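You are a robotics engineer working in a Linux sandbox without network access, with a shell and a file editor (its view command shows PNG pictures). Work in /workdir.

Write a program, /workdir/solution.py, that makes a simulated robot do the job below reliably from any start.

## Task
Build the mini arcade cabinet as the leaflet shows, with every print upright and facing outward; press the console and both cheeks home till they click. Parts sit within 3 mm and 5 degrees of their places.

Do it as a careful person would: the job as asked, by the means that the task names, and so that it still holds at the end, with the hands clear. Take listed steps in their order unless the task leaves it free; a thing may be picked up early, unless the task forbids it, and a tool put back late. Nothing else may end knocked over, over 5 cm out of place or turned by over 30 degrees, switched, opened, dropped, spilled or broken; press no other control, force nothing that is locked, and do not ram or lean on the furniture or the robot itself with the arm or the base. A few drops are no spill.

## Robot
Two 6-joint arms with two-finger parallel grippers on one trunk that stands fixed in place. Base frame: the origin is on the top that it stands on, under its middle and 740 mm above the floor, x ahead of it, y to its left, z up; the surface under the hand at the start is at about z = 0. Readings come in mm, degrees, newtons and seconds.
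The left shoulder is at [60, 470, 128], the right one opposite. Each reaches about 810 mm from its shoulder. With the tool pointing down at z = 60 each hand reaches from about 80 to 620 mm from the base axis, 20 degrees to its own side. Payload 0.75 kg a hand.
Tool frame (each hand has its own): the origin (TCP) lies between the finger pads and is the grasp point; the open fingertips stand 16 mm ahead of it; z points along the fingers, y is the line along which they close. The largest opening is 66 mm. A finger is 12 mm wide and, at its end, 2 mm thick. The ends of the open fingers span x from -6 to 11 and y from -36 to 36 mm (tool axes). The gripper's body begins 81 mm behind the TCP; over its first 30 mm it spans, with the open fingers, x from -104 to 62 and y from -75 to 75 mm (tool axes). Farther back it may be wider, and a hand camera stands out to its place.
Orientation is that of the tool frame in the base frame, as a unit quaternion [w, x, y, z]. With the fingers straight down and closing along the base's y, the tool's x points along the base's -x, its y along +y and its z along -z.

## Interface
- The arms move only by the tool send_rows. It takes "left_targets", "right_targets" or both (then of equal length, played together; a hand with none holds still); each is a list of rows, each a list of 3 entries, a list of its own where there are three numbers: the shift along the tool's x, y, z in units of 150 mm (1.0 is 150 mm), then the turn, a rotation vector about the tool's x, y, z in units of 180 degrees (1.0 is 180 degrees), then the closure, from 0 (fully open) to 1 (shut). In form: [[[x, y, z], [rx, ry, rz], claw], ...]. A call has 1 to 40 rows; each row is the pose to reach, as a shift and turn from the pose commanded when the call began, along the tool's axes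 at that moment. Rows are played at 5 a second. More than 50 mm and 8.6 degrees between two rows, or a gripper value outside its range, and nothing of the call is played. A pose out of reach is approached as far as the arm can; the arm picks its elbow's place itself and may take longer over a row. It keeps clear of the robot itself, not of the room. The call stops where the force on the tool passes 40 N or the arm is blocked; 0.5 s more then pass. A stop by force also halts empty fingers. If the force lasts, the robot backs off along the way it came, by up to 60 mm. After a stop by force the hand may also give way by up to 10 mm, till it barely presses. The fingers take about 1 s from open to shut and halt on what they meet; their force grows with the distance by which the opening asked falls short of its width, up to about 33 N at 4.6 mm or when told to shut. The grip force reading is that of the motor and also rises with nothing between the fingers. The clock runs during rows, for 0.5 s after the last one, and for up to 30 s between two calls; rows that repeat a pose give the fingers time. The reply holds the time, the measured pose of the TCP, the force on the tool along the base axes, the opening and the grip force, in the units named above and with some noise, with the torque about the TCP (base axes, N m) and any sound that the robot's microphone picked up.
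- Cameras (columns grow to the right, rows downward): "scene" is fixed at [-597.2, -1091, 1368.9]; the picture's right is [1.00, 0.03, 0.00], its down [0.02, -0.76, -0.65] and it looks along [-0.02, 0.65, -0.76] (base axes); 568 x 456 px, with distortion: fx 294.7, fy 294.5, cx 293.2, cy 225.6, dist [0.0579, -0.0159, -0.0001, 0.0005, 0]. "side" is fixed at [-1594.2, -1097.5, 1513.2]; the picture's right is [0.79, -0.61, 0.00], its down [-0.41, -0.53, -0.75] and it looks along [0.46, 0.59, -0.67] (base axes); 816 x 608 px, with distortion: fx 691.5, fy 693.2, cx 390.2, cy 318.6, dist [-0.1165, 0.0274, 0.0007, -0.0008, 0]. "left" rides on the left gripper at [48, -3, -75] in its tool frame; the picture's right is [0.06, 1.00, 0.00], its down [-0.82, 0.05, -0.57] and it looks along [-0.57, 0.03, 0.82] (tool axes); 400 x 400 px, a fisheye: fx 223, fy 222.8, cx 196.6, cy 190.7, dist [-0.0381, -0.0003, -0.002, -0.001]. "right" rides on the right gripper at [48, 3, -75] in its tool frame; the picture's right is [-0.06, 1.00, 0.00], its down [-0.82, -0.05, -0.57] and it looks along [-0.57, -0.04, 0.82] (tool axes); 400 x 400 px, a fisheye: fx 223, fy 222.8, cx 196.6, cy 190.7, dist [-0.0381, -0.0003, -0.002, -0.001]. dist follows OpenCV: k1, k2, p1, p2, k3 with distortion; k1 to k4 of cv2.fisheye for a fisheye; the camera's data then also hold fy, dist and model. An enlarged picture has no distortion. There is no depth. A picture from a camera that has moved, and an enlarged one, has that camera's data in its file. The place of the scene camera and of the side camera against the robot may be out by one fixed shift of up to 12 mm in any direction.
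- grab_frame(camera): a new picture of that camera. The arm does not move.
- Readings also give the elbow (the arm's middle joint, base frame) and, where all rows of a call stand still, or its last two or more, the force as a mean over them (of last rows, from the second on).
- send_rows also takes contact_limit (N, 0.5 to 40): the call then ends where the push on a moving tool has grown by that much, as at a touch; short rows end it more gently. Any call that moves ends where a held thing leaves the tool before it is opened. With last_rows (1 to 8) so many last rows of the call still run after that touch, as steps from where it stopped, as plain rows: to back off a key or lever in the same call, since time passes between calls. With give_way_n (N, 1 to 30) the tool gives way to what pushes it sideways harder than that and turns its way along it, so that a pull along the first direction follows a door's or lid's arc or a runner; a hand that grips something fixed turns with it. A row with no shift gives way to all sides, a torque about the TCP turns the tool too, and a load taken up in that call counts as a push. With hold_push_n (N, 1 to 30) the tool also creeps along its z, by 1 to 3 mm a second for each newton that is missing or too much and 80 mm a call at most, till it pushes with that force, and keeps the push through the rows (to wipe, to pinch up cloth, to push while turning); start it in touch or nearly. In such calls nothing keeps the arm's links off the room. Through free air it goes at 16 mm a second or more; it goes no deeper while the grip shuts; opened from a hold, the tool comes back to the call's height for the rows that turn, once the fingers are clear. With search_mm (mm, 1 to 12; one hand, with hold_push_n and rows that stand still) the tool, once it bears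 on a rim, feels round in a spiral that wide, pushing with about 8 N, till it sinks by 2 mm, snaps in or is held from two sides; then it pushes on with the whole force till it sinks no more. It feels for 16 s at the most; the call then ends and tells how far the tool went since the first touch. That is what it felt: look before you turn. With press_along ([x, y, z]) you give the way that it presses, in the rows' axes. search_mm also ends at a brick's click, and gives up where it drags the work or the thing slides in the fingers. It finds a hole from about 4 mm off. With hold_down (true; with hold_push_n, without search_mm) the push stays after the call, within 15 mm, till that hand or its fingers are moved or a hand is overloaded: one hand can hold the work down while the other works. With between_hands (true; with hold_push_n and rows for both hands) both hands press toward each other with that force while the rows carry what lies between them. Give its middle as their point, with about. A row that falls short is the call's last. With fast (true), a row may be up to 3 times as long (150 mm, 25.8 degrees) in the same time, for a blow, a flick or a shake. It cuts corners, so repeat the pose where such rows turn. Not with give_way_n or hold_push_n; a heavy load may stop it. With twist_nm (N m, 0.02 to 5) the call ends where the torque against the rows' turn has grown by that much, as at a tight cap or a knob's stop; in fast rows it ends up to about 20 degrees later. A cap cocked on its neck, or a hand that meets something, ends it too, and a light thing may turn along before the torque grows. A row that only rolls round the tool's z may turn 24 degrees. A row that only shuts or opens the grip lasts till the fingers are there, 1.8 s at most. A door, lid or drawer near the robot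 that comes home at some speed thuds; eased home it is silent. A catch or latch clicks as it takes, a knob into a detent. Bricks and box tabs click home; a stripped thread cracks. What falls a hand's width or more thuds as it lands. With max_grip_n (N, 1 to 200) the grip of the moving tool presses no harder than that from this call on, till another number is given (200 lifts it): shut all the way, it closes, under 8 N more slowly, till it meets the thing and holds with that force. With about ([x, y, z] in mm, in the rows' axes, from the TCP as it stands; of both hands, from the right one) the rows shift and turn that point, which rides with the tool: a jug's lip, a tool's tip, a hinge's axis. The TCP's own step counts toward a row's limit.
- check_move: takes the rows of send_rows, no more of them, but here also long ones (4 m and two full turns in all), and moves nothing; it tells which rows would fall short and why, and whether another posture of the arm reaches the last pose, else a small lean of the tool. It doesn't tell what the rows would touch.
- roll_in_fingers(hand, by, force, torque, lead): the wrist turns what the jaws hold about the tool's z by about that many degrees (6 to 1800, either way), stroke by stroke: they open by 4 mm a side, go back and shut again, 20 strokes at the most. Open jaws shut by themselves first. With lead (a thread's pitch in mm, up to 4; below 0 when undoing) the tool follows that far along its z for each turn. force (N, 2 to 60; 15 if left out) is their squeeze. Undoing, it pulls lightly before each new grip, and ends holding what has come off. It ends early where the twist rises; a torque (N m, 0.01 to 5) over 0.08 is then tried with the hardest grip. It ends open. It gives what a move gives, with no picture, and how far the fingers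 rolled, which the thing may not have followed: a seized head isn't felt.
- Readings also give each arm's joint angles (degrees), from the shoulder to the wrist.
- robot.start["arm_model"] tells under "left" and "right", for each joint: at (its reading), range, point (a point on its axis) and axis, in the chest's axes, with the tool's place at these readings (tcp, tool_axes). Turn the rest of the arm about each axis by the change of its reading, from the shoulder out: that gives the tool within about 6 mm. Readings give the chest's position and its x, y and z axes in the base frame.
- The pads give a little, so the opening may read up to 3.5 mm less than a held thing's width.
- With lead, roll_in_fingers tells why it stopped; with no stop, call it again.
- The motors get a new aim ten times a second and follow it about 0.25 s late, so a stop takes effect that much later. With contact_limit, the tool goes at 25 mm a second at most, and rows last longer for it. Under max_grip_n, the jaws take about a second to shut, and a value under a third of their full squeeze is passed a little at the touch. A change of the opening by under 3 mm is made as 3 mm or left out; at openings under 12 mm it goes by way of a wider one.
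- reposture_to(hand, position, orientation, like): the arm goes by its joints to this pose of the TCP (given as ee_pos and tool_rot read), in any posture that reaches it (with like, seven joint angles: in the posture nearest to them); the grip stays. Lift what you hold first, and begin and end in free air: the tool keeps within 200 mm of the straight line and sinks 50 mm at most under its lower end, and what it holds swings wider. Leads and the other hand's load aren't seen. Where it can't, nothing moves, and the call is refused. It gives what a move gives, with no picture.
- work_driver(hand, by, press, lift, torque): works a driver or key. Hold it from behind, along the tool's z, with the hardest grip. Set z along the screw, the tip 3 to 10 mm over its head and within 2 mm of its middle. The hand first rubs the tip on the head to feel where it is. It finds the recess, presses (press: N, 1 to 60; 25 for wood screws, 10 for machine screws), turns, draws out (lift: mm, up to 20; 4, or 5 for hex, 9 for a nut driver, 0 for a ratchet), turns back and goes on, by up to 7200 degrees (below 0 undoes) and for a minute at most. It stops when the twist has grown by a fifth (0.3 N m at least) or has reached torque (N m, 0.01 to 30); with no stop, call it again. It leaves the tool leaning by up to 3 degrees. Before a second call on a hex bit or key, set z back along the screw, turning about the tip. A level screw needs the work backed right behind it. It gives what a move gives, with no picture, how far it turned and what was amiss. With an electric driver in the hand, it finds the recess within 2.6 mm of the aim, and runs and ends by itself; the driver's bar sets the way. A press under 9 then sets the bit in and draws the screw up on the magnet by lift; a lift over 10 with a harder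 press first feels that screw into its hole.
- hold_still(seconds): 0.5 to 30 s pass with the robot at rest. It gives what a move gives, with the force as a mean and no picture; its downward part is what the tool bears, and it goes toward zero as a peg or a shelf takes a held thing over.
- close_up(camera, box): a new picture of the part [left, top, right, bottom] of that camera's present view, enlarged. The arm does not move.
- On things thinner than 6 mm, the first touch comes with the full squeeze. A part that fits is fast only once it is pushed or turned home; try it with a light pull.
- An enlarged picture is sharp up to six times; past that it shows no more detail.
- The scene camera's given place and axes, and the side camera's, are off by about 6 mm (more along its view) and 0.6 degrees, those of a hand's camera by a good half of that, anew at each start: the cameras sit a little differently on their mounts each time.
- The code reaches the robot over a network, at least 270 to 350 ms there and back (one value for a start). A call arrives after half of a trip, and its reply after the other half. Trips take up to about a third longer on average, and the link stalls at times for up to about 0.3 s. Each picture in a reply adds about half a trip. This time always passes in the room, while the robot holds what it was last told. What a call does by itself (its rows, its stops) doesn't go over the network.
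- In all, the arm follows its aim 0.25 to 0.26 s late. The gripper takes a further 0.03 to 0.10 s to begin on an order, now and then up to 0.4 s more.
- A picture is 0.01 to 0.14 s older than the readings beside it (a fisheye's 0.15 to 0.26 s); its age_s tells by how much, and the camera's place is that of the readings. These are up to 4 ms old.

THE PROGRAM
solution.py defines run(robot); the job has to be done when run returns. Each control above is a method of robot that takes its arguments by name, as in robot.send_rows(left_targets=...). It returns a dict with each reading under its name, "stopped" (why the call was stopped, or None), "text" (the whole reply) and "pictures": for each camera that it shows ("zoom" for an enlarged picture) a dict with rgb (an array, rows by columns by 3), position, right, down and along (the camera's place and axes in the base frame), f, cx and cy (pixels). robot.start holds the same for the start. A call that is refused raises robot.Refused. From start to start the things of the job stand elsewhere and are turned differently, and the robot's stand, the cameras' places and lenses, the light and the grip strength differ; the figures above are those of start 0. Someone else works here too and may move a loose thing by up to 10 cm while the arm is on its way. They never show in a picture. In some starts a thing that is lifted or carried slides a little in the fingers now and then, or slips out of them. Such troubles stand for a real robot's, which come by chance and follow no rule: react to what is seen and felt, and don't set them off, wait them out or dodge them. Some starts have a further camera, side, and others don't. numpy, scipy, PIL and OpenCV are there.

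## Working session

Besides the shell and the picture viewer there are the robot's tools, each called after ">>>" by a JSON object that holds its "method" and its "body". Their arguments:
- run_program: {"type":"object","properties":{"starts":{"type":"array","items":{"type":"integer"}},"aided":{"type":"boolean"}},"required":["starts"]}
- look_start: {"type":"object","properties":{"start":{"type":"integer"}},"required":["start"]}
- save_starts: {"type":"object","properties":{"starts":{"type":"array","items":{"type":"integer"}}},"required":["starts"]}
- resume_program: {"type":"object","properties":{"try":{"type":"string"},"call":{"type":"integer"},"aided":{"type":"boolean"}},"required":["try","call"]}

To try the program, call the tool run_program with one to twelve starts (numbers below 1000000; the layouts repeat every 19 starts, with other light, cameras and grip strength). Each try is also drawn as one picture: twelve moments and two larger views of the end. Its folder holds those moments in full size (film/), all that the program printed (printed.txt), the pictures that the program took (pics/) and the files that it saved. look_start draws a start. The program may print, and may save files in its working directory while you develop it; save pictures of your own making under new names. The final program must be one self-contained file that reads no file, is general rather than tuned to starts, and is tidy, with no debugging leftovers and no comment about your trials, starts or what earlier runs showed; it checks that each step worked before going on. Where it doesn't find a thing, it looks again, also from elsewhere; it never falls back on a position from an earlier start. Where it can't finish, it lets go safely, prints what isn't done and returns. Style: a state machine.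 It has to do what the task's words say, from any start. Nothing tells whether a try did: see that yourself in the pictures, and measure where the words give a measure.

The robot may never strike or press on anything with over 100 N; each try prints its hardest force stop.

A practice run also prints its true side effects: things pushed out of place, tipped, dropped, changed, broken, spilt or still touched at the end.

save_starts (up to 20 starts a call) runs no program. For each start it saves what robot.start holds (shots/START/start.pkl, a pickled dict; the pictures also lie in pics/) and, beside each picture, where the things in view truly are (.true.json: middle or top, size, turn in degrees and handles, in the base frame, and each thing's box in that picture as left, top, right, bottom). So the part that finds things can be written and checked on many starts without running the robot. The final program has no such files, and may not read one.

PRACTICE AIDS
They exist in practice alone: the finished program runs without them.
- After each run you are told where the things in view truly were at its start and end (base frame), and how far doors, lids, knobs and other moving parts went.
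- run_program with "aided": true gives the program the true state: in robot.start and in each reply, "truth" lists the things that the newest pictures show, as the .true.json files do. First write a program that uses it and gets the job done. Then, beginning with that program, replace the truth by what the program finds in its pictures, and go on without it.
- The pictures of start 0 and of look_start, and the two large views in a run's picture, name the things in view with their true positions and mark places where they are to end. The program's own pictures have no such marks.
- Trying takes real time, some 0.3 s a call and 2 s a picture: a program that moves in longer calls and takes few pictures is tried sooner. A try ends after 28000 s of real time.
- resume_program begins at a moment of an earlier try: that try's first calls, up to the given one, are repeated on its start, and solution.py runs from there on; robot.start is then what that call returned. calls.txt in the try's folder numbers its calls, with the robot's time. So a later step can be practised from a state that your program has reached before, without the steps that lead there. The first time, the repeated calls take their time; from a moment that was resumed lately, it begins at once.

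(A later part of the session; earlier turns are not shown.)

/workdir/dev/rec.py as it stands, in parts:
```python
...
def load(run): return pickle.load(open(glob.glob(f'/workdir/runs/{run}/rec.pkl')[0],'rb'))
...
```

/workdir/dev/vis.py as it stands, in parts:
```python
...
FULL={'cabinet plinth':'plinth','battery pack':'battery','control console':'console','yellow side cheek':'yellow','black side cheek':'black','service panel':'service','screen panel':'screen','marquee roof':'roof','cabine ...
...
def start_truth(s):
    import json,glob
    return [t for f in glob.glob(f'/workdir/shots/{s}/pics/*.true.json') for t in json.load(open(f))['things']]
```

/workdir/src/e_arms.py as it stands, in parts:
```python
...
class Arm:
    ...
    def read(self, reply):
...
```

```bash
cd /workdir && cat dev/job0.py dev/post.py dev/rec.py dev/vis.py dev/mock.py
```

```text
def grip(point, yaw, lean=0.0):
    return pose(turn([0, 0, yaw]) @ turn([0, 180 + lean, 0]), point) @ inverse(FINGERTIPS)

Plan = namedtuple("Plan", "shape seat entry clicks hand hold yaw width leans lift")
def plans():
    return dict(
        plinth=Plan(plinth_shape(), (0, 0, 0), 0, False, None, (0, 24, 21), 0, 21.6, (0,), 6),
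        battery=Plan(battery_shape(), (0, 24, 19.7), 7.3, False, "right", (0, 0, 14), 0, 16, (0,), 25),
        console=Plan(console_shape(), (0, -20, 19.7), 10.3, True, "right", (0, 0, 22), 0, 44, (0,), 25),
        yellow=Plan(cheek_shape(-1), (-45, 0, 9.7), 10.3, True, "left", (2, 9, 120), 90, 10, (0,), 30),
        black=Plan(cheek_shape(1), (45, 0, 9.7), 10.3, True, "left", (-2, 9, 120), 90, 10, (0,), 30),
        service=Plan(service_shape(), (0, 40, 19.7), 140, False, "left", (0, 0, 108), 0, 4, (0, 6, -6, 12, -12, 18, -18), 35),
        screen=Plan(screen_shape(), (0, 9, 70.7), 89, False, "left", (0, 0, 62), 0, 4, (0, 6, -6, 12, -12), 35),
        roof=Plan(roof_shape(), (0, 20, 150.7), 9, False, "right", (0, 0, 3), 0, 58.6, (0, 8, -8), 25))

class Job:
    def __init__(s, robot):
        s.b = b = Bench(robot); s.plans = plans()
        S = {k: p.shape for k, p in s.plans.items()} | dict(tray=tray_shape(), rack=rack_shape())
        s.p = {k: Frame(b.estimate, None, v, doubt(3, .3, .1, 2) if k == "plinth" else doubt(3, 1.5, 1, 2), S[k]) for k, v in true_world(robot.start["truth"], S).items()}
        for k, f in s.p.items(): f.name = k
        b.things = list(s.p.values())

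    def middle(s, f): return carry(f.place(), f.shape.middle)

    def inspect(s, arm, names, toward, distance, radius):
        fs = [s.p[n] for n in names]; m = np.mean([s.middle(f) for f in fs], 0)
        s.b.travel(arm, s.b.viewpoint(arm, [m + UP * fs[0].shape.half[2]], toward, distance))
        s.b.look(arm, fs, m, radius)

    def survey(s):
        b = s.b
        for arm in b.arms: arm.fix_command()
        b.park(b.left)
        for arm in (b.right, b.left):
            y = np.sign(arm.shoulder[1])
            s.b.travel(arm, s.b.viewpoint(arm, [s.middle(s.p["plinth"]) + 15 * UP], [0, .3 * y, 1], 220))
            b.look(arm, arm.fingers, carry(arm.tool.place(), (0, 0, 2)), 50)
            b.look(arm, [s.p["plinth"]], s.middle(s.p["plinth"]), 90)
            s.inspect(arm, ["plinth"], [1, .5 * y, 1], 180, 85)
            s.inspect(arm, ["plinth"], [-.7, .7 * y, 1], 180, 85)
            if arm is b.left:
                s.inspect(arm, ["yellow", "black", "service", "screen"], [1, -.7, 1], 200, 130)
                s.inspect(arm, ["screen", "service", "yellow", "black"], [-1, -.3, .8], 170, 110)
                b.look(arm, [s.p["screen"]], s.middle(s.p["screen"]), 60)
            b.park(arm)

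    def choose(s, name, goal):
        b, plan, part = s.b, s.plans[name], s.p[name]; options = []
        for arm in b.arms:
            if plan.hand not in (None, arm.name): continue
            for yaw in (plan.yaw, plan.yaw + 180):
                for lean in plan.leans:
                    g = grip(plan.hold, yaw, lean)
                    q = arm.joints_for(np.array([part.place() @ g, shift(z=60) @ part.place() @ g, goal @ g, shift(z=plan.entry + 22) @ goal @ g]))
                    if not within_range(q).all(): continue
                    room = b.clearance(arm, q, [part, s.p["plinth"], s.p["tray"], s.p["rack"]], min(plan.width + 12, 66), beside=[]).min()
                    options.append((min(room, 12) - 0.3 * abs(lean) - .02 * abs(q[:, 5]).max() + .5 * min(q[:, 2].min(), 35), room, arm, g, yaw, lean, q))
        best = max(options, key=lambda o: o[0]); LOG("choose", name, best[2].name, best[:2], best[4:6], best[6][0], best[6][3])
        return best[2:4]

    def pick(s, arm, name, g):
        b, plan, part = s.b, s.plans[name], s.p[name]
        above = part.shape.high[2] - plan.hold[2]
        if arm.opening < 66: arm.set_jaws(66)
        b.travel(arm, arm.joints_for(shift(z=above + 45) @ part.place() @ g))
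        b.look(arm, [part], s.middle(part), np.linalg.norm(part.shape.half) * 1.1)
        arm.opening = min(plan.width + 22, 66)
        arm.slide(shift(z=above + 8) @ part.place() @ g)
        arm.settle(FINGERTIPS, shift(z=above + 8) @ part.place() @ g @ FINGERTIPS, 1, 4)
        b.look(arm, [part], carry(part.place(), plan.hold), 60)
        arm.slide(shift(z=4) @ part.place() @ g, 6)
        arm.settle(FINGERTIPS, part.place() @ g @ FINGERTIPS, 1, 1.2)
        arm.set_jaws(0)
        part.attach(arm.tool); part.loosen(doubt(1, 1, 1.5, 1.5)); arm.load = part
        LOG("gripped", name, arm.width, b.reply[arm.name + "_grip_force"], pose_twist(g @ part.local))
        arm.slide(shift(z=plan.lift) @ arm.tool.place(), 5)
        b.look(arm, [part], s.middle(part), np.linalg.norm(part.shape.half) * 1.1)
        LOG("lifted", name, arm.width, pose_twist(g @ part.local))

    def drop(s, arm, name, parent):
        b, plan, part = s.b, s.plans[name], s.p[name]
        part.attach(parent); part.loosen(doubt(1, 1, 1, 1)); arm.load = None
        arm.set_jaws(plan.width + 12)
        arm.slide(shift(z=part.shape.high[2] - plan.hold[2] + 30) @ arm.tool.place(), 8)
        arm.set_jaws(66)

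    def move_plinth(s):
        b, part = s.b, s.p["plinth"]
        y = np.clip(10, s.p["tray"].place()[1, 3] + 190, s.p["rack"].place()[1, 3] - 195)
        goal = flat_pose(195, y, 0, -76)
        arm, g = s.choose("plinth", goal)
        s.pick(arm, "plinth", g)
        arm.move(arm.joints_for(shift(z=14) @ goal @ g), stride=12)
        b.look(arm, [part], s.middle(part), 100)
        LOG("carried", pose_twist(g @ part.local))
        arm.settle(part.local, shift(z=-1) @ goal, 3, 1.5, 2, 4)
        s.drop(arm, "plinth", None)
        p = part.place(); part.put(None, flat_pose(*p[:2, 3], 0, yaw_of(p)), doubt(3, .3, .1, 2))
        b.look(arm, [part], s.middle(part), 100)
        b.park(arm)

    def goal(s, name, height):
        plan = s.plans[name]; hosts = ["yellow", "black"] if name in ("service", "screen", "roof") else ["plinth"]
        gs = [s.p[h].place() @ shift(*np.subtract(plan.seat, s.plans[h].seat)) @ shift(z=min(height, plan.entry)) for h in hosts]
        return shift(z=max(0, height - plan.entry)) @ between(gs[0], gs[-1], .5)

    def fit(s, name):
        b, plan, part, plinth = s.b, s.plans[name], s.p[name], s.p["plinth"]
        arm, g = s.choose(name, s.goal(name, 0)); eye = b.other(arm)
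        high = name in ("service", "screen", "roof")
        hosts = [s.p["yellow"], s.p["black"]] if high else [plinth]
        b.park(eye)
        s.pick(arm, name, g)
        hover = arm.joints_for(s.goal(name, plan.entry + 18) @ inverse(part.local))
        seated = arm.joints_for(s.goal(name, 0) @ inverse(part.local))
        b.travel(arm, arm.joints_for(s.goal(name, plan.entry + (22 if high else 45)) @ inverse(part.local)))
        arm.slide(s.goal(name, plan.entry + 18) @ inverse(part.local))
        foot = part.shape.corners[part.shape.corners[:, 2] < .1]
        points = carry(s.goal(name, plan.entry + 3), foot); R = plinth.place()[:3, :3]
        b.travel(eye, b.viewpoint(eye, points, [R @ [a, c, .7] for a in (-.8, .8) for c in (-1, 1)], 185, [hover, seated],
                                  [(f.shape, f.place()) for f in b.things + [arm.tool] + arm.fingers]))
        m = points.mean(0); off = lambda: pose_twist(inverse(s.goal(name, plan.entry)) @ part.place())
        b.look(eye, hosts + [part], m + UP * part.shape.half[2] * .6, 75 + part.shape.half[2] * .5); LOG("off", off(), pose_twist(g @ part.local))
        b.look(arm, [part] + hosts, m, 90); LOG("off", off(), pose_twist(g @ part.local))
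        for attempt in range(4):
            arm.settle(part.local, s.goal(name, plan.entry + 8), .6, 3, .8)
            b.look(eye, hosts + [part], m + UP * 10, 70); LOG("off", off())
            arm.settle(part.local, s.goal(name, plan.entry + 4), .35, 2, .8)
            stuck = 0
            while off()[2] > -4.5 and stuck < 8:
                h = off()[2]
                arm.move(arm.step_toward(part.local, s.goal(name, plan.entry + h - 2)), stride=2)
                stuck = max(0, stuck + 2 - (h - off()[2])); LOG("  lower", off(), arm.force, stuck)
            part.loosen(doubt(.3, .3, .5, .3))
            b.look(eye, hosts + [part], m + UP * 10, 70); LOG("off", off(), pose_twist(g @ part.local))
            if off()[2] < -3: break
        else: raise Trouble("not in")
        while off()[2] + plan.entry > 12:
            arm.slide(s.goal(name, max(plan.entry + off()[2] - 25, 5)) @ inverse(part.local), 5); LOG("  slide", off(), arm.force)
        before = arm.command
        for k in range(12 if plan.clicks else 4):
            stopped = arm.send([shift(z=-1.5) @ arm.command, shift(z=-3) @ arm.command]); LOG("  press", k, off() + [0, 0, plan.entry, 0, 0, 0], arm.force)
            if stopped or "click" in b.reply["text"]: break
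        arm.drive([arm.joints])
        part.loosen(doubt(.3, 1, .5, .3))
        b.look(eye, hosts + [part], m + UP * 10, 70); LOG("seated", off() + [0, 0, plan.entry, 0, 0, 0], pose_twist(g @ part.local))
        arm.sag *= 0
        s.drop(arm, name, plinth)
        b.look(eye, hosts + [part], m + UP * (0 if high else 30), 85)
        b.look(arm, [part] + hosts, s.middle(part), 90)
        LOG("placed", name, pose_twist(inverse(shift(*plan.seat)) @ part.local))

def main(robot):
    j = Job(robot); DEV["job"] = j
    j.survey(); j.move_plinth()
    for n in list(j.plans)[1:]: j.fit(n)
    for a in j.b.arms: j.b.park(a)

import pickle, time, traceback, os
np.set_printoptions(suppress=True, precision=1, linewidth=200, floatmode="fixed")
DEV = dict(rec=[], calls=0)
def LOG(*a): print(*[f"{x:.1f}" if isinstance(x, float) else np.array(x) if isinstance(x, tuple) else x for x in a], file=LOGFILE, flush=True)
LOGFILE = open("log.txt", "w")
FULL={'cabinet plinth':'plinth','battery pack':'battery','control console':'console','yellow side cheek':'yellow','black side cheek':'black','service panel':'service','screen panel':'screen','marquee roof':'roof','cabinet parts tray':'tray','panel rack':'rack'}
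def true_world(truth,S):
    return {FULL[t['name']]:flat_pose(*t['centre'][:2],t['foot_top_z'][0],t['yaw'])@shift(*-S[FULL[t['name']]].middle[:2]) for t in truth if t['name'] in FULL}
_measure = Estimate.measure
def measure(self, camera, picture, frames):
    out = _measure(self, camera, picture, frames)
    nm = lambda f: getattr(f, "name", None) or ("hand" if len(f.shape.solids) == 4 else "finger%d" % np.sign(f.shape.middle[1]))
    rest = [f for f in self.frames if f.shape and f not in frames]
    LOG("  pic", len(DEV["rec"]), " ".join(f"{nm(f)}:{(x.share or 0):.2f}({apart(f.place_in(camera), x.pose)[0]:.1f},{apart(f.place_in(camera), x.pose)[1]:.1f})" for f, x in out.items()))
    DEV["rec"].append(dict(jpg=cv2.imencode(".png", picture.rgb.astype(np.uint8))[1], lens={k: v for k, v in vars(picture).items() if k not in ("rgb", "smooth")}, up=camera.place()[2, :3], n=len(frames), cam=camera.place(),
        prior=[f.place_in(camera) for f in frames], scene=[(nm(f), out[f].pose) for f in frames] + [(nm(f), f.place_in(camera)) for f in rest], shares=[out[f].share or 0 for f in frames]))
    return out
Estimate.measure = measure
_call = Bench.call
def call(self, control, **kw):
    r = _call(self, control, **kw)
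    extra = [l for l in r["text"].split("\n") if not l.startswith(("time", "left_", "right_", "chest", "left joints", "right joints", "stops so far"))]
    if extra: LOG("   !!", r["time"], extra)
    return r
Bench.call = call
def run(robot):
    try: main(robot)
    except Exception: print(traceback.format_exc()[-900:])
    finally:
        pickle.dump(DEV["rec"], open("rec.pkl", "wb")); print("cpu", time.process_time())
exec(open('/workdir/dev/vis.py').read())
import glob
def load(run): return pickle.load(open(glob.glob(f'/workdir/runs/{run}/rec.pkl')[0],'rb'))
def picture(e):
    p=Picture.__new__(Picture); vars(p).update(e['lens']); p.rgb=cv2.imdecode(e['jpg'],1).astype(np.float32); p.smooth=cv2.GaussianBlur(p.rgb,(0,0),.6); return p
SH=shapes()|{'hand':hand_shape(),'finger-1':finger_shape(-1),'finger1':finger_shape(1)}
if __name__=='__main__':
    R=load(sys.argv[1]); cols=int(sys.argv[2]); sc=float(sys.argv[3]); idx=[]
    for a in sys.argv[4:]: idx+=list(range(int(a.split(':')[0]),min(len(R),int(a.split(':')[1])))) if ':' in a else [int(a)]
    cv2.imwrite('/workdir/v/a.png',montage([draw(picture(R[k]),[(SH[n],f) for n,f in R[k]['scene']],R[k]['n']*(sc>0),R[k]['up'],abs(sc),f"{k} "+' '.join(f'{s:.2f}' for s in R[k]['shares'])) for k in idx],cols))
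import sys,pickle,time
sys.path.insert(0,'/workdir')
from mont import montage
import os
for f in sorted(x[:-3] for x in os.listdir('/workdir/src') if x.endswith('.py')): exec(compile(open(f'/workdir/src/{f}.py').read(),f,'exec'))
np.set_printoptions(suppress=True,precision=2,linewidth=170)
def draw(pic,scene,n,up,sc=1.5,label=''):
    im=(255*(pic.rgb[...,::-1]/255)**0.6).astype(np.uint8); im=cv2.resize(im,None,fx=sc,fy=sc,interpolation=cv2.INTER_CUBIC if sc>1 else cv2.INTER_AREA)
    for k in range(n):
        e=Edges(pic,scene,k,up)
        if e.count<1: continue
        e.search(4); pl,w=e.match(np.zeros((1,6)),2)
        for p,a in zip(e.pixels,w[0]/e.weight):
            q=((p+.5)*sc-.5).round().astype(int); im[q[1]:q[1]+1+(sc>1.2),q[0]:q[0]+1+(sc>1.2)]=(0,255,0) if a>.3 else (0,0,255)
    im=im[::-1,::-1].copy(); cv2.putText(im,label,(3,14),0,0.45,(255,0,255),1)
    return im
def cam_spread(frames,st=5,sr=2.5,own=(.5,.3)):
    H=np.vstack([adjoint(inverse(F)) for F in frames])
    return H@np.diag([st**2]*3+[sr**2]*3)@H.T+np.diag(([own[0]**2]*3+[own[1]**2]*3)*len(frames))
import inspect
from scipy.spatial import cKDTree
def refine(maker,args,views,fixed=(),rounds=3,sig=1.0,soft={}):
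    """views: list of [pic, scene(with the shape first), up]"""
    P={k:v.default for k,v in inspect.signature(maker).parameters.items() if v.default is not inspect._empty}
    P0=dict(P); names=[k for k in P if k not in fixed]
    for it in range(rounds):
        sh=maker(*args,**P); D=[]
        for n in names:
            s2=maker(*args,**{**P,n:P[n]+0.002}); _,j=cKDTree(np.c_[s2.points,abs(s2.ways)*5]).query(np.c_[sh.points,abs(sh.ways)*5])
            d=s2.points[j]-sh.points; d-=sh.ways*(d*sh.ways).sum(1,keepdims=True); d/=0.002; d[np.linalg.norm(d,axis=1)>8]=0; D.append(d)
        D=np.array(D); pw=np.array([1/soft.get(n,sig)**2 for n in names]); A=np.diag(pw); b=pw*np.array([P0[n]-P[n] for n in names]); rs=[]; shs=[]
        for v in views:
            pic,scene,up=v; scene[0]=(sh,scene[0][1])
            fr,info,s=fit_scene(pic,scene,np.diag([1.,1,1,.5,.5,.5])**2,up); scene[0]=(sh,fr[0])
            if not s[0] or s[0]<.45: continue
            e=Edges(pic,scene,0,up,1500); e.search(4); pl,w=e.match(np.zeros((1,6)),1.5); pl,w=np.where(w[0]>0,pl[0],0),w[0]/(0.3**2+(0.13*e.scale)**2)/10
            Jp=np.einsum('nk,pnk->np',e.rows[:,:3],D[:,e.chosen]); Jx=e.rows
            Hx=np.linalg.inv(Jx.T*w@Jx+np.eye(6)*.01); B=Jp.T*w@Jx
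            A+=Jp.T*w@Jp-B@Hx@B.T; b+=Jp.T*w@pl-B@Hx@(Jx.T*w@pl); rs.append(np.sqrt((w*pl**2).sum()/w.sum())); shs.append(s[0])
        d=np.linalg.solve(A,b)
        for n,x in zip(names,d): P[n]+=float(x)*1.2
        print(it,len(rs),'rms',np.mean(rs).round(3),'share',np.mean(shs).round(3))
    sd=np.sqrt(np.diag(np.linalg.inv(A)))
    print(', '.join(f'{n}={P[n]:.2f}({s:.2f})' for n,s in zip(names,sd)))
    return P
def shapes(): return dict(plinth=plinth_shape(),battery=battery_shape(),console=console_shape(),yellow=cheek_shape(-1),black=cheek_shape(1),service=service_shape(),screen=screen_shape(),roof=roof_shape(),tray=tray_shape(),rack=rack_shape())
FULL={'cabinet plinth':'plinth','battery pack':'battery','control console':'console','yellow side cheek':'yellow','black side cheek':'black','service panel':'service','screen panel':'screen','marquee roof':'roof','cabinet parts tray':'tray','panel rack':'rack'}
def true_world(truth,S):
    return {FULL[t['name']]:flat_pose(*t['centre'][:2],t['foot_top_z'][0],t['yaw'])@shift(*-S[FULL[t['name']]].middle[:2]) for t in truth if t['name'] in FULL}
def start_truth(s):
    import json,glob
    return [t for f in glob.glob(f'/workdir/shots/{s}/pics/*.true.json') for t in json.load(open(f))['things']]
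"""Kinematic stand-in for planning tests: perfect sightings, no physics."""
import sys,pickle,json,glob,time,io,contextlib
src=open('/workdir/solution.py').read(); exec(compile(src,'solution.py','exec'))
SHO=dict(left=np.array([60,470,128.]),right=np.array([60,-470,128.]))
class Mock:
    class Refused(Exception): pass
    def __init__(s,n):
        s.start=pickle.load(open(f'/workdir/shots/{n}/start.pkl','rb')); s.start['truth']=[t for f in glob.glob(f'/workdir/shots/{n}/pics/*.true.json') for t in json.load(open(f))['things']]
        s.T={h:pose(Rotation.from_quat(np.roll(s.start[h+'_tool_rot'],-1)).as_matrix(),s.start[h+'_ee_pos']) for h in('left','right')}; s.w=dict(left=66,right=66); s.t=0; s.pics=0; s.q={h:solve_joints(SHO[h],T) for h,T in s.T.items()}
    def reply(s):
        r=dict(s.start,stopped=None,text='',time=s.t)
        for h in s.T: T=link_frames(SHO[h],s.q[h])[-1]; r[h+'_ee_pos']=T[:3,3].tolist(); r[h+'_tool_rot']=np.roll(Rotation.from_matrix(T[:3,:3]).as_quat(),1).tolist(); r[h+'_width']=s.w[h]
        r['text']='time'; return r
    def send_rows(s,**k):
        for h in s.T:
            rows=k.get(h+'_targets')
            if rows:
                last=T0=s.T[h]; assert len(rows)<=40
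                for a,b,c in rows:
                    T=T0@twist_pose(np.r_[np.array(a)*150,np.array(b)*180]); d=apart(last,T); assert d[0]<50 and d[1]<8.6,d; last=T
                    c_=solve_joints(SHO[h],T); s.q[h]=np.clip(s.q[h],c_-Arm.PLAY,c_+Arm.PLAY)
                s.T[h]=T; s.w[h]=max(66*(1-c),4); s.t+=.2*len(rows)+.9
        return s.reply()
    def reposture_to(s,**k): return s.reply()
    def hold_still(s,**k): return s.reply()
    def close_up(s,camera,box): s.pics+=1; return dict(pictures=dict(zoom=s.start['pictures'][camera]))
    def grab_frame(s,camera): s.pics+=1; return s.start
Estimate.measure=lambda self,camera,picture,frames:{f:Sighting(f.place_in(camera),np.zeros(6),np.eye(6)*.05,.9) for f in frames}
if __name__=='__main__':
  for n in map(int,sys.argv[1:]):
    m=Mock(n); t=time.time(); out=LOGFILE=io.StringIO()
    with contextlib.redirect_stdout(out):
        try: main(m); res='ok'
        except Exception: res=traceback.format_exc()[-500:]
    open(f'/tmp/mock{n}.txt','w').write(out.getvalue()); print(n,res,round(m.t),m.pics,round(time.time()-t))
```

```bash
cd /workdir && cat /tmp/scr.py; cat dev/setp.py; cat dev/e5.py; cat mont.py; ls runs runs/009_start5; cat runs/009_start5/printed.txt | tail -20
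```

```text
exec(open('/workdir/dev/rec.py').read().split("if __name__")[0])
views=[]
for run,idx in (('009_start5',(71,73,74)),('009_start15',(69,71,72))):
    R=load(run)
    for k in idx:
        e=R[k]; p=picture(e); sc=[(SH[n],f) for n,f in e['scene'] if n!='screen']; f=[f for n,f in e['scene'] if n=='screen'][0]
        best=max((fit_scene(p,[(SH['screen'],f@shift(z=z))]+sc,doubt(2,2,1.5,1.5),e['up']) for z in (0,3,6)),key=lambda r:r[2][0])
        print(k,best[2]); views.append([p,[(SH['screen'],best[0][0])]+sc,e['up']])
        P=p.project(carry(best[0][0],[[[38,-2,40],[25,-2,78],[-25,-2,3],[25,-2,40]]])); print(p.sample(P)[0].round().tolist())
P=refine(screen_shape,(),views,fixed=('w','t'),sig=2)
cv2.imwrite('/workdir/v/a.png',montage([draw(p,sc,1,up,1) for p,sc,up in views[:4]],4))
import re,sys
s=open('/workdir/src/b_shapes.py').read()
for spec in sys.argv[1:]:
    fn,ps=spec.split(':'); m=re.search(r'def %s_shape\(.*?\):'%fn,s,re.S); t=m.group(0)
    for p in ps.split(','):
        k,v=p.split('='); t,n=re.subn(r'\b%s=[-\d.]+'%k,f'{k}={v}',t); assert n==1,(fn,k)
    s=s.replace(m.group(0),t)
open('/workdir/src/b_shapes.py','w').write(s)
def main(robot):
    b=Bench(robot); L=b.left; rng=np.random.default_rng(1)
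    for a in b.arms: a.fix_command()
    b.park(b.right)
    goal=flat_pose(200,15,160,-76); g=pose(turn([0,168,0]),(0,0,124)); point=inverse(g)
    b.travel(L,L.joints_for(shift(z=20)@goal@g))
    off=lambda: pose_twist(inverse(goal)@L.tool.place()@point)
    for trial in range(12):
        gain=(.4,.7,1.0)[trial%3]
        L.move(L.joints_for(shift(*rng.normal(size=2)*4,30)@goal@g))
        L.move(L.joints_for(shift(*rng.normal(size=2)*1.5,14)@goal@g),stride=6)
        rows=[off()]
        for k in range(14):
            o=off(); d=goal[:3,:3]@np.r_[-gain*o[:2],-1.3]
            L.send([shift(*d)@L.command]); rows.append(off())
        rows=np.array(rows); LOG(gain); LOG(rows.T[[0,1,2,4]])
import sys,cv2,numpy as np
def montage(ims,cols,size=None):
    h=max(i.shape[0] for i in ims); w=max(i.shape[1] for i in ims)
    rows=(len(ims)+cols-1)//cols
    out=np.zeros((rows*h,cols*w,3),np.uint8)
    for k,i in enumerate(ims):
        out[(k//cols)*h:(k//cols)*h+i.shape[0],(k%cols)*w:(k%cols)*w+i.shape[1]]=i
    return out
if __name__=='__main__':
    out,cols,scale,rot=sys.argv[1],int(sys.argv[2]),float(sys.argv[3]),int(sys.argv[4])
    ims=[]
    for f in sys.argv[5:]:
        i=cv2.imread(f)
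        if rot&1: i=i[::-1,::-1]
        if rot&2: i=(255*(i/255.)**0.55).astype(np.uint8)
        i=cv2.resize(i,None,fx=scale,fy=scale,interpolation=cv2.INTER_CUBIC if scale>1 else cv2.INTER_AREA)
        cv2.putText(i,f.split('/')[-1][:-4],(3,14),0,0.5,(0,255,0),1)
        ims.append(i)
    cv2.imwrite(out,montage(ims,cols))
runs:
002_start0
003_start5
004_start5
005_start15
005_start17
005_start5
006_start5
007_start15
007_start5
008_start5
009_start15
009_start16
009_start5
010_start15
010_start5

runs/009_start5:
calls.txt
film
film.png
pics
printed.txt
rec.pkl
solution.py
  lower [-0.8 -0.2 -6.1 -0.1  0.2  0.0] [-3.7 10.2 -4.9] 5.7
  pic 74 yellow:0.93(0.3,0.1) black:0.83(0.9,0.3) screen:0.64(1.1,0.3)
off [-1.0  0.2 -6.7 -0.3  0.2  0.1] [-4.7  2.5 -4.4  1.0  0.9  1.1]
  slide [  3.1   1.0 -10.3   0.2  -2.7   0.1] [ 1.4 -3.0 17.2]
  slide [  0.9   2.1 -29.5   0.2  -1.0   0.0] [-3.7 11.3 21.3]
   !! 552.5 ['stopped in row 4 (left hand): the force on the tool passed its limit at 40 N (the readings are from after the stop); the commanded pose is now the measured one']
ine 1125, in main
    for n in list(j.plans)[1:]: j.fit(n)
                                ~~~~~^^^
  File "solution.py", line 1108, in fit
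    arm.slide(s.goal(name, max(plan.entry + off()[2] - 25, 5)) @ inverse(part.local), 5); LOG("  slide", off(), arm.force)
    ~~~~~~~~~^^^^^^^^^^^^^^^^^^^^^^^^^^^^^^^^^^^^^^^^^^^^^^^^^^^^^^^^^^^^^^^^^^^^^^^^^^^
  File "solution.py", line 816, in slide
    self.move(*[self.joints_for(between(start, tool, share)) for share in shares], stride=stride)
    ~~~~~~~~~^^^^^^^^^^^^^^^^^^^^^^^^^^^^^^^^^^^^^^^^^^^^^^^^^^^^^^^^^^^^^^^^^^^^^^^^^^^^^^^^^^^^
  File "solution.py", line 785, in move
    raise Trouble(f"the {self.name} arm was stopped: {stopped}")
<run_path>.Trouble: the left arm was stopped: stopped in row 4 (left hand): the force on the tool passed its limit at 40 N (the readings are from after the stop); the commanded pose is now the measured one

cpu 15.882431402
```

View /workdir/start0/pics/000_scene.png

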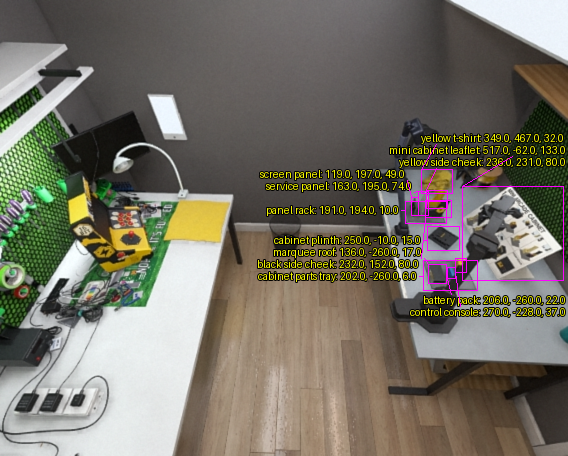

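```bash
cd /workdir && export OMP_NUM_THREADS=1 OPENBLAS_NUM_THREADS=1 && python dev/setp.py screen:l1=63.5 && python /tmp/scr.py; cat > /tmp/lay.py <<'E'
exec(open('/workdir/dev/vis.py').read())
for s in range(19):
    T={t['name']:t for t in start_truth(s)}
    print(s,' '.join(f"{FULL.get(n,n)[:12]}({t['centre'][0]:.0f},{t['centre'][1]:.0f},{t['foot_top_z'][0]:.0f};{t['yaw']:.0f})"+('' if n in FULL or 'leaflet' in n else str(np.round(t['size']).astype(int).tolist())) for n,t in sorted(T.items()) if FULL.get(n) not in('yellow','black','service','screen')), 'side' in pickle.load(open(f'/workdir/shots/{s}/start.pkl','rb'))['pictures'])
E
python /tmp/lay.py
```

```text
71 [np.float64(0.776080814132477)]
[[67.0, 68.0, 68.0], [61.0, 60.0, 60.0], [68.0, 68.0, 66.0], [16.0, 17.0, 18.0]]
73 [np.float64(0.7984884457925587)]
[[71.0, 71.0, 71.0], [63.0, 63.0, 62.0], [73.0, 73.0, 73.0], [18.0, 17.0, 20.0]]
74 [np.float64(0.7902535919390383)]
[[71.0, 72.0, 71.0], [58.0, 60.0, 59.0], [71.0, 73.0, 72.0], [17.0, 17.0, 18.0]]
69 [np.float64(0.7884310841775964)]
[[64.0, 64.0, 66.0], [60.0, 61.0, 62.0], [68.0, 67.0, 70.0], [16.0, 15.0, 18.0]]
71 [np.float64(0.798673167402052)]
[[55.0, 55.0, 59.0], [54.0, 53.0, 56.0], [60.0, 59.0, 61.0], [12.0, 13.0, 13.0]]
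72 [np.float64(0.7319539731736321)]
[[58.0, 56.0, 58.0], [55.0, 55.0, 57.0], [61.0, 62.0, 62.0], [12.0, 12.0, 13.0]]
0 6 rms 0.213 share 0.781
1 6 rms 0.201 share 0.783
2 6 rms 0.197 share 0.783
h=88.16(0.41), lx=34.96(0.05), l0=6.17(0.09), l1=63.86(0.29)Traceback (most recent call last):
  File "/tmp/lay.py", line 4, in <module>
    print(s,' '.join(f"{FULL.get(n,n)[:12]}({t['centre'][0]:.0f},{t['centre'][1]:.0f},{t['foot_top_z'][0]:.0f};{t['yaw']:.0f})"+('' if n in FULL or 'leaflet' in n else str(np.round(t['size']).astype(int).tolist())) for n,t in sorted(T.items()) if FULL.get(n) not in('yellow','black','service','screen')), 'side' in pickle.load(open(f'/workdir/shots/{s}/start.pkl','rb'))['pictures'])
            ~~~~~~~~^^^^^^^^^^^^^^^^^^^^^^^^^^^^^^^^^^^^^^^^^^^^^^^^^^^^^^^^^^^^^^^^^^^^^^^^^^^^^^^^^^^^^^^^^^^^^^^^^^^^^^^^^^^^^^^^^^^^^^^^^^^^^^^^^^^^^^^^^^^^^^^^^^^^^^^^^^^^^^^^^^^^^^^^^^^^^^^^^^^^^^^^^^^^^^^^^^^^^^^^^^^^^^^^^^^^^^^^^^^^^^^^^^^^^^^^^^^^^^^^^^^^^^^^^^^^^^^^^^^^^^^^^^^^^^^^^^^^^^^^^^^
  File "/tmp/lay.py", line 4, in <genexpr>
    print(s,' '.join(f"{FULL.get(n,n)[:12]}({t['centre'][0]:.0f},{t['centre'][1]:.0f},{t['foot_top_z'][0]:.0f};{t['yaw']:.0f})"+('' if n in FULL or 'leaflet' in n else str(np.round(t['size']).astype(int).tolist())) for n,t in sorted(T.items()) if FULL.get(n) not in('yellow','black','service','screen')), 'side' in pickle.load(open(f'/workdir/shots/{s}/start.pkl','rb'))['pictures'])
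                                                                                       ~^^^^^^^^^^^^^^
KeyError: 'foot_top_z'
```

View /workdir/v/a.png

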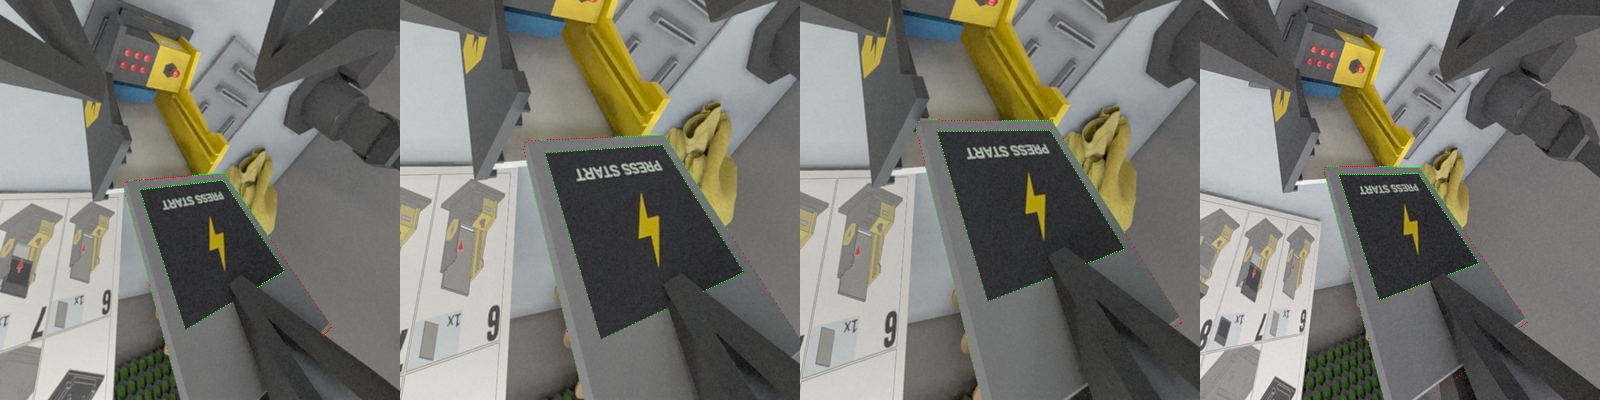

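```bash
cd /workdir && export OMP_NUM_THREADS=1 OPENBLAS_NUM_THREADS=1 && python dev/setp.py screen:l1=63.9,l0=6.1; cat > /tmp/lay.py <<'E'
exec(open('/workdir/dev/vis.py').read())
for s in range(19):
    T={t['name']:t for t in start_truth(s)}
    print(s,' '.join(f"{FULL.get(n,n)[:14]}({t['centre'][0]:.0f},{t['centre'][1]:.0f},{t.get('foot_top_z',[9999])[0]:.0f};{t.get('yaw',999):.0f})"+('' if n in FULL or 'leaflet' in n else str(np.round(t.get('size',0)).astype(int).tolist())) for n,t in sorted(T.items()) if FULL.get(n) not in('yellow','black','service','screen') and 'centre' in t), 'side' in pickle.load(open(f'/workdir/shots/{s}/start.pkl','rb'))['pictures'], [n for n,t in T.items() if 'centre' not in t])
E
python /tmp/lay.py
```

```text
0 battery(206,-260,5;-90) tray(202,-260,0;-90) plinth(250,-10,0;42) console(270,-228,5;-106) roof(136,-260,5;-90) mini cabinet l(517,-62,0;-85) rack(191,194,0;-93) yellow t-shirt(349,467,9999;999)0 True []
1 battery(204,-260,5;-90) tray(200,-260,0;-90) plinth(185,-29,0;-18) console(272,-260,5;-90) roof(134,-260,5;-90) mini cabinet l(520,-25,0;-87) rack(198,190,0;-96) yellow filamen(630,501,60;-105)[190, 190, 60] yellow t-shirt(349,467,9999;999)0 True []
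2 battery(204,-160,5;-90) black filament(630,605,0;-65)[190, 190, 60] tray(200,-160,0;-90) plinth(255,78,0;154) console(272,-160,5;-90) roof(134,-160,5;-90) mini cabinet l(501,61,0;-99) rack(198,284,0;-81) yellow filamen(630,601,60;-105)[190, 190, 60] yellow t-shirt(349,567,9999;999)0 True []
3 battery(225,-288,5;-89) black filament(630,505,0;-65)[190, 190, 60] tray(221,-289,0;-89) plinth(216,-28,0;-162) console(293,-287,5;-89) roof(48,-211,0;-109) mini cabinet l(509,0,0;-99) rack(201,191,0;-86) yellow filamen(630,501,60;-105)[190, 190, 60] yellow t-shirt(349,467,9999;999)0 True []
4 battery(235,-214,5;-78) tray(231,-215,0;-78) plinth(267,11,0;177) console(302,-199,5;-78) roof(31,-180,0;109) mini cabinet l(535,40,0;-96) rack(195,232,0;-91) yellow t-shirt(349,517,9999;999)0 True []
5 battery(204,-260,5;-90) black filament(630,505,0;-65)[190, 190, 60] tray(200,-260,0;-90) plinth(236,5,0;18) console(272,-260,5;-90) roof(134,-260,5;-90) mini cabinet l(537,-47,0;-82) rack(200,200,0;-90) yellow filamen(630,501,60;-105)[190, 190, 60] yellow t-shirt(349,467,9999;999)0 True []
6 battery(204,-260,5;-90) tray(200,-260,0;-90) plinth(163,-6,0;156) console(272,-260,5;-90) roof(134,-260,5;-90) mini cabinet l(491,-44,0;-74) rack(190,199,0;-86) yellow t-shirt(349,467,9999;999)0 True []
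7 battery(240,-301,5;-38) tray(185,-267,0;-98) plinth(242,-30,0;-98) console(352,-205,0;84) roof(120,-258,5;-98) mini cabinet l(537,-72,0;-99) rack(185,200,0;-103) yellow t-shirt(349,467,9999;999)0 True []
8 battery(213,-316,6;-111) tray(200,-260,0;-90) plinth(265,-25,0;8) console(360,-205,0;63) roof(23,-262,0;-108) mini cabinet l(523,-68,0;-93) rack(203,209,0;-90) yellow t-shirt(349,467,9999;999)0 True []
9 battery(204,-260,5;-90) tray(200,-260,0;-90) plinth(176,-27,0;37) console(266,-250,5;61) roof(29,-229,0;98) mini cabinet l(494,-48,0;-110) rack(185,187,0;-91) yellow filamen(630,501,60;-105)[190, 190, 60] yellow t-shirt(349,467,9999;999)0 True []
10 battery(204,-260,5;-90) black filament(630,505,0;-65)[190, 190, 60] tray(200,-260,0;-90) plinth(173,-40,0;-100) console(32,-235,0;-4) roof(134,-260,5;-90) mini cabinet l(519,-47,0;-76) rack(197,170,0;-81) yellow filamen(630,501,60;-105)[190, 190, 60] yellow t-shirt(349,467,9999;999)0 True []
11 battery(221,-266,5;-81) tray(218,-267,0;-81) plinth(154,-60,0;154) console(289,-255,5;-81) roof(10,-266,0;-86) mini cabinet l(511,-4,0;-105) rack(185,209,0;-90) yellow t-shirt(349,467,9999;999)0 True []
12 battery(148,-314,5;-102) black filament(630,505,0;-65)[190, 190, 60] tray(200,-260,0;-90) plinth(221,-26,0;157) console(272,-260,5;-90) roof(37,-211,0;86) mini cabinet l(498,-52,0;-81) rack(197,185,0;-85) yellow filamen(630,501,60;-105)[190, 190, 60] yellow t-shirt(349,467,9999;999)0 True []
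13 battery(204,-260,5;-90) tray(200,-260,0;-90) plinth(194,-24,0;129) console(348,-206,0;-97) roof(134,-260,5;-90) microswitch bo(300,-200,-155;-90)[84, 52, 17] mini cabinet l(523,10,0;-83) mini gamepad(300,-50,-155;-90)[110, 48, 17] rack(184,198,0;-103) yellow t-shirt(349,467,9999;999)0 True []
14 battery(233,-231,5;21) black filament(630,505,0;-65)[190, 190, 60] tray(225,-276,0;-98) plinth(202,-17,0;-92) console(296,-286,5;-98) roof(24,-213,0;8) mini cabinet l(515,-70,0;-73) rack(200,204,0;-84) yellow filamen(630,501,60;-105)[190, 190, 60] yellow t-shirt(349,467,9999;999)0 True []
15 battery(204,-210,5;-90) tray(200,-210,0;-90) plinth(174,9,0;-40) console(272,-210,5;-90) roof(134,-210,5;-90) mini cabinet l(549,15,0;-102) rack(200,250,0;-90) yellow filamen(630,551,60;-105)[190, 190, 60] yellow t-shirt(349,517,9999;999)0 True []
16 battery(204,-260,5;-90) tray(200,-260,0;-90) plinth(200,-36,0;2) console(272,-260,5;-90) roof(134,-260,5;-90) mini cabinet l(492,-76,0;-86) rack(190,178,0;-84) yellow t-shirt(349,467,9999;999)0 True []
17 battery(203,-266,5;-90) tray(199,-266,0;-90) plinth(261,-31,0;109) console(281,-286,5;93) roof(133,-266,5;-90) mini cabinet l(503,-17,0;-99) rack(200,200,0;-90) yellow filamen(630,501,60;-105)[190, 190, 60] yellow t-shirt(349,467,9999;999)0 True []
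18 battery(204,-210,5;-90) black filament(630,555,0;-65)[190, 190, 60] tray(200,-210,0;-90) plinth(185,30,0;150) console(272,-180,5;-74) roof(134,-210,5;-90) mini cabinet l(495,37,0;-77) mug(640,-530,0;-50)[116, 78, 95] rack(198,243,0;-91) yellow filamen(630,551,60;-105)[190, 190, 60] yellow t-shirt(349,517,9999;999)0 True []
```

```bash
cd /workdir && for r in 010_start5 010_start15; do grep -A4 '^0.7' runs/$r/log.txt | grep -v '^--'; done; grep -n "choose\|placed" runs/009_start5/printed.txt; awk '/choose service/,/placed service/' runs/009_start5/printed.txt | grep -v settle | cut -c1-150
```

```text
0.7
[[ 0.8  0.6 -0.9 -0.5 -0.1 -0.9  0.1 -0.1  0.5  0.6 -0.1  0.5 -0.6 -0.3 -0.3]
 [ 0.1  0.3  0.1  0.1  0.2 -0.2 -0.0 -0.1 -0.1  0.1 -0.3  0.0  0.1 -0.0 -0.1]
 [12.4 11.4 10.5 10.2  8.5  6.3  6.1  3.5  2.2  1.9 -0.5 -1.4 -3.0 -4.0 -5.5]
 [ 0.4  0.4  0.4  0.3  0.3  0.4  0.2  0.3  0.3  0.4  0.4  0.4  0.4  0.4  0.4]]
0.7
[[ 2.1  1.1  0.5 -1.3 -0.7  0.5  0.4 -0.5 -0.1  0.3 -0.1  0.1 -0.8 -0.6 -0.5]
 [-1.1 -1.4 -1.2  0.1  0.2  0.4  0.5  0.2  0.4  0.2  0.4  0.3 -0.3 -0.5 -0.5]
 [13.4 12.0 10.7  9.4  9.5  6.9  5.8  3.8  3.0  1.2  0.1 -0.5 -2.7 -3.4 -3.8]
 [ 0.6  0.6  0.6  0.6  0.5  0.4  0.4  0.5  0.4  0.4  0.4  0.4  0.4  0.4  0.4]]
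0.7
[[ 4.3  1.1  0.2 -0.1  0.6 -0.3 -0.9 -0.0 -0.4 -0.2  0.6  0.1  0.0 -0.1  0.3]
 [ 2.6  2.7  2.9 -0.7 -0.4 -0.6 -0.5 -0.5 -0.2  0.3  0.1  0.2  0.2  0.4  0.4]
 [14.7 10.4  9.5  6.9  7.0  4.9  3.8  3.5  0.4  0.5  0.1 -2.0 -4.1 -4.7 -6.7]
 [-0.2  0.2  0.1  0.2  0.0  0.3  0.3 -0.0  0.1  0.1 -0.0  0.1  0.1  0.1  0.1]]
0.7
[[ 2.7  1.2 -0.3 -0.0 -0.1 -0.2  0.2 -0.3  0.2 -0.2 -0.4 -0.2 -0.2  0.8  0.5]
 [-1.4  0.0  0.1  0.3  0.4  0.2  0.0  0.1  0.0  0.2 -0.1  0.0  0.0  0.2  0.3]
 [12.7 11.1 10.1  7.9  7.0  6.1  5.9  3.9  2.9  0.8 -0.3 -1.4 -1.5 -2.6 -4.1]
 [ 0.4  0.4  0.5  0.4  0.4  0.4  0.3  0.4  0.3  0.4  0.3  0.3  0.3  0.2  0.4]]
0.7
[[-0.5 -0.4  0.1  0.2 -0.3  0.5 -0.3 -0.3  0.4 -0.1 -0.6 -0.4  0.6  0.2 -0.3]
 [-0.6 -0.7 -1.0 -0.8 -0.7  1.5  1.0  1.0 -0.1 -0.0 -0.1 -0.3 -0.1 -0.2 -0.2]
 [11.2 11.2  9.0  7.1  5.6  5.1  3.0  2.8  0.6 -0.9 -1.3 -1.2 -3.5 -6.4 -8.2]
 [ 0.5  0.5  0.5  0.5  0.6  0.4  0.5  0.5  0.5  0.6  0.6  0.5  0.4  0.5  0.6]]
0.7
[[ 0.6  0.1  0.0  0.1 -0.1  0.3  0.5 -0.5 -0.3 -0.3 -0.7 -0.0 -0.3  0.2  0.3]
 [ 0.3  0.1 -0.4 -1.4 -0.9 -1.1 -1.2 -0.4  0.7  0.8  0.9  1.0  0.9 -0.2 -1.0]
 [11.0 10.7  8.5  8.9  6.5  4.9  4.0  2.5  1.2  0.0 -1.5 -2.3 -5.1 -5.7 -6.6]
 [ 0.7  0.7  0.7  0.6  0.7  0.7  0.6  0.7  0.6  0.7  0.7  0.7  0.7  0.6  0.6]]
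0.7
[[  3.1   1.9   0.6   0.3   0.5  -0.2  -0.6  -0.2   0.4  -0.0   0.3   0.7  -0.3  -0.3  -0.4]
 [  3.5   3.2  -0.1  -0.1  -0.3  -0.3  -0.5  -0.6  -0.4  -0.3  -0.4   0.0  -0.3  -0.3  -0.3]
 [ 16.1   5.3  -0.6  -1.3  -2.0  -4.3  -4.6  -4.5  -6.6  -9.0 -10.6 -12.0 -13.8 -15.7 -16.2]
 [ -0.0   0.8   1.4   1.4   1.4   1.4   1.3   1.2   1.2   1.4   1.4   1.3   1.4   1.4   1.4]]
0.7
[[ 0.9  0.9  0.2 -0.1  0.6  0.6  0.1 -0.4 -0.4 -0.1  0.1 -0.2 -0.5 -0.3  0.3]
 [-0.3 -0.5 -0.6 -0.7 -0.5  0.7  0.7  0.7  0.5  0.7  0.7  0.5 -1.2 -1.2 -1.1]
 [11.7  9.9  9.0  7.8  5.3  5.1  3.2  2.7  0.8 -1.0 -1.7 -3.1 -4.4 -5.1 -6.3]
 [ 0.2  0.2  0.2  0.1  0.1  0.1  0.2  0.2  0.2  0.2  0.1  0.2  0.1  0.1 -0.0]]
23:choose plinth left [27.7 20.8] [0 0] [-68.2  40.3  73.8  -2.1  65.4 -89.3] [-70.6  41.9  66.6  -2.1  71.1   2.8]
39:choose battery right [24.7  7.9] [180   0] [ 56.1   6.3 124.9  -1.3  49.9 -35.5] [ 71.9  45.3  57.4  -1.3  78.3 -33.9]
89:placed battery [-0.6  0.4  0.3  0.3  0.2  0.1]
90:choose console right [14.8 -1.8] [180   0] [ 45.4  12.5 115.4  -1.4  53.2 -46.4] [ 76.3  40.2  64.0  -1.3  77.0 -29.6]
149:placed console [-0.2  0.2  0.6  0.2  0.1 -0.1]
150:choose yellow left [27.7 42.9] [90  0] [-48.5   2.9 105.1  -2.3  71.7 -51.9] [-71.2  27.9  65.7  -2.3  85.8 -87.9]
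206:placed yellow [ 0.3  0.2  0.2  0.2 -0.2 -0.1]
207:choose black left [25.3 46.1] [90  0] [-56.8  14.4  91.5  -2.2  73.3 -59.7] [-71.9  49.6  30.1  -2.4  99.8 -88.7]
261:placed black [ 1.1  1.0  1.2  0.6 -0.6 -0.4]
262:choose service left [23.9 14.6] [  0 -12] [-63.2  -5.3 116.1  -8.6  57.9  26.7] [-67.8  34.0  32.0  -3.7 101.2   5.2]
336:placed service [ 1.3  0.3  0.6  0.1 -0.4 -0.3]
337:choose screen left [20.7  5.2] [ 0 -6] [-74.5  -0.2 120.5  -4.1  53.4  13.6] [-71.9  35.2  38.7  -2.5  99.3   1.3]
choose service left [23.9 14.6] [  0 -12] [-63.2  -5.3 116.1  -8.6  57.9  26.7] [-67.8  34.0  32.0  -3.7 101.2   5.2]
  pic 56 service:0.90(1.7,1.1)
  pic 57 service:0.76(0.9,0.3)
gripped service 2.9 30.1 [-0.4 -0.9  0.2 -0.3  0.1 -0.1]
  pic 58 service:0.53(1.5,0.7)
lifted service 2.9 [-1.0 -0.2  0.8 -0.0  0.6  0.1]
  way left 8 [10.0 10.0] [-67.7  32.8  34.2  -3.8  99.6   5.3]
  view right 225 33 1.0 27 120 23.1
  way right 0 [10.0 10.0] [ 98.5   9.2 111.2 -81.8  51.5 -48.0]
  pic 59 yellow:0.73(1.7,1.1) black:0.62(1.8,0.9) service:0.59(0.6,0.8)
off [ 0.3 -0.7 16.1 -0.3 -0.3 -0.3] [-0.8 -0.2  0.9 -0.0 -0.2  0.1]
  pic 60 service:0.72(0.5,0.2) yellow:0.77(0.8,0.1) black:0.85(1.6,0.7)
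off [ 0.4 -1.0 16.2 -0.3 -0.4 -0.4] [-1.0 -0.3  0.9 -0.0 -0.2 -0.0]
  pic 61 yellow:0.91(0.3,0.2) black:0.79(0.8,0.3) service:0.61(3.6,1.5)
off [ 0.7 -2.7  7.1 -0.0  0.1 -1.6]
  lower [ 0.1 -0.3  0.1  0.1  0.1  0.0] [ 3.5 -6.2  5.6] 0
  lower [-0.2 -0.2 -1.0 -0.0  0.1  0.0] [ 4.8 -9.4  3.9] 0.9
  lower [-0.3  0.0 -1.1  0.1 -0.0  0.0] [  4.7 -13.9   7.5] 2.8
  lower [ 1.7  0.2 -1.9  0.1 -0.6  0.1] [ 4.7 -9.1 10.8] 4.0
  lower [ 1.7  0.1 -2.0  0.2 -0.7 -0.0] [ 3.6 -9.3 10.0] 5.9
  lower [ 0.4 -0.2 -2.1  0.1 -0.4 -0.0] [-4.4  8.6 -2.9] 7.8
  lower [ 0.6  0.0 -2.2  0.2 -0.4  0.3] [ 2.2 -5.1 14.3] 9.7
  pic 62 yellow:0.92(0.5,0.2) black:0.77(0.3,0.1) service:0.48(3.3,1.6)
off [ 0.9  1.9 -0.6  0.5 -0.9  1.1] [-0.2 -1.8  0.5 -0.1 -0.4 -0.7]
  pic 63 yellow:0.90(0.3,0.1) black:0.78(0.4,0.1) service:0.57(2.4,0.9)
off [ 1.4 -0.7  7.6 -0.1 -0.5 -0.1]
  lower [ 0.8  0.4  4.0  0.0 -0.2  0.1] [-0.2 -2.0  0.8] 2.5
  lower [ 1.3  0.5  1.4  0.0 -0.2  0.1] [ 4.3 -9.4  6.5] 1.9
  lower [ 2.6  0.2 -1.4  0.0 -0.7  0.1] [  4.5 -13.1   8.9] 1.2
  lower [-0.8 -1.0 -4.3 -0.2  0.1  0.1] [-2.7  6.4 -4.1] 0.2
  lower [-0.3 -1.0 -9.7 -0.2  0.4 -0.1] [  4.0 -12.7   6.3] 0
  pic 64 yellow:0.90(0.3,0.0) black:0.78(0.5,0.1) service:0.61(1.1,0.5)
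off [ 0.5 -0.7 -9.3  0.1  0.2 -0.3] [ 0.7 -1.8  0.2  0.2 -0.8 -0.8]
  slide [  0.6  -0.4 -33.4   0.1   0.1  -0.3] [  3.5 -12.1   5.6]
  slide [  0.4  -0.4 -56.4   0.2  -0.4  -0.1] [ 2.8 -8.9  4.6]
  slide [  0.4  -0.9 -83.5   0.0  -0.2  -0.1] [ 0.5 -3.7  5.5]
  slide [   0.4   -1.2 -106.0    0.1   -0.3   -0.1] [-0.8 -2.0  4.5]
  slide [   0.2   -1.6 -129.3   -0.2   -0.2   -0.1] [-2.1 -0.1  4.3]
  press 0 [ 0.1 -1.8  7.5 -0.2  0.0 -0.2] [-1.7 -0.9  3.6]
  press 1 [ 0.3 -1.8  4.2 -0.2 -0.1 -0.2] [-1.6 -1.0  3.9]
  press 2 [ 0.4 -1.5  1.8 -0.1 -0.2 -0.2] [-2.1 -0.8  4.0]
  press 3 [ 0.6 -1.7 -0.5 -0.2 -0.1 -0.2] [-1.8 -2.9 10.4]
  pic 65 yellow:0.96(0.2,0.2) black:0.80(0.3,0.2) service:0.90(0.6,0.4)
seated [ 0.7 -1.9  0.3 -0.6 -0.3 -0.2] [ 0.7 -1.8  0.9 -0.2 -0.9 -0.8]
  pic 66 yellow:0.93(0.3,0.3) black:0.79(0.7,0.2) service:0.87(0.2,0.1)
  pic 67 service:0.93(2.3,0.6) yellow:0.88(0.9,0.4) black:0.88(1.3,0.6)
placed service [ 1.3  0.3  0.6  0.1 -0.4 -0.3]
```

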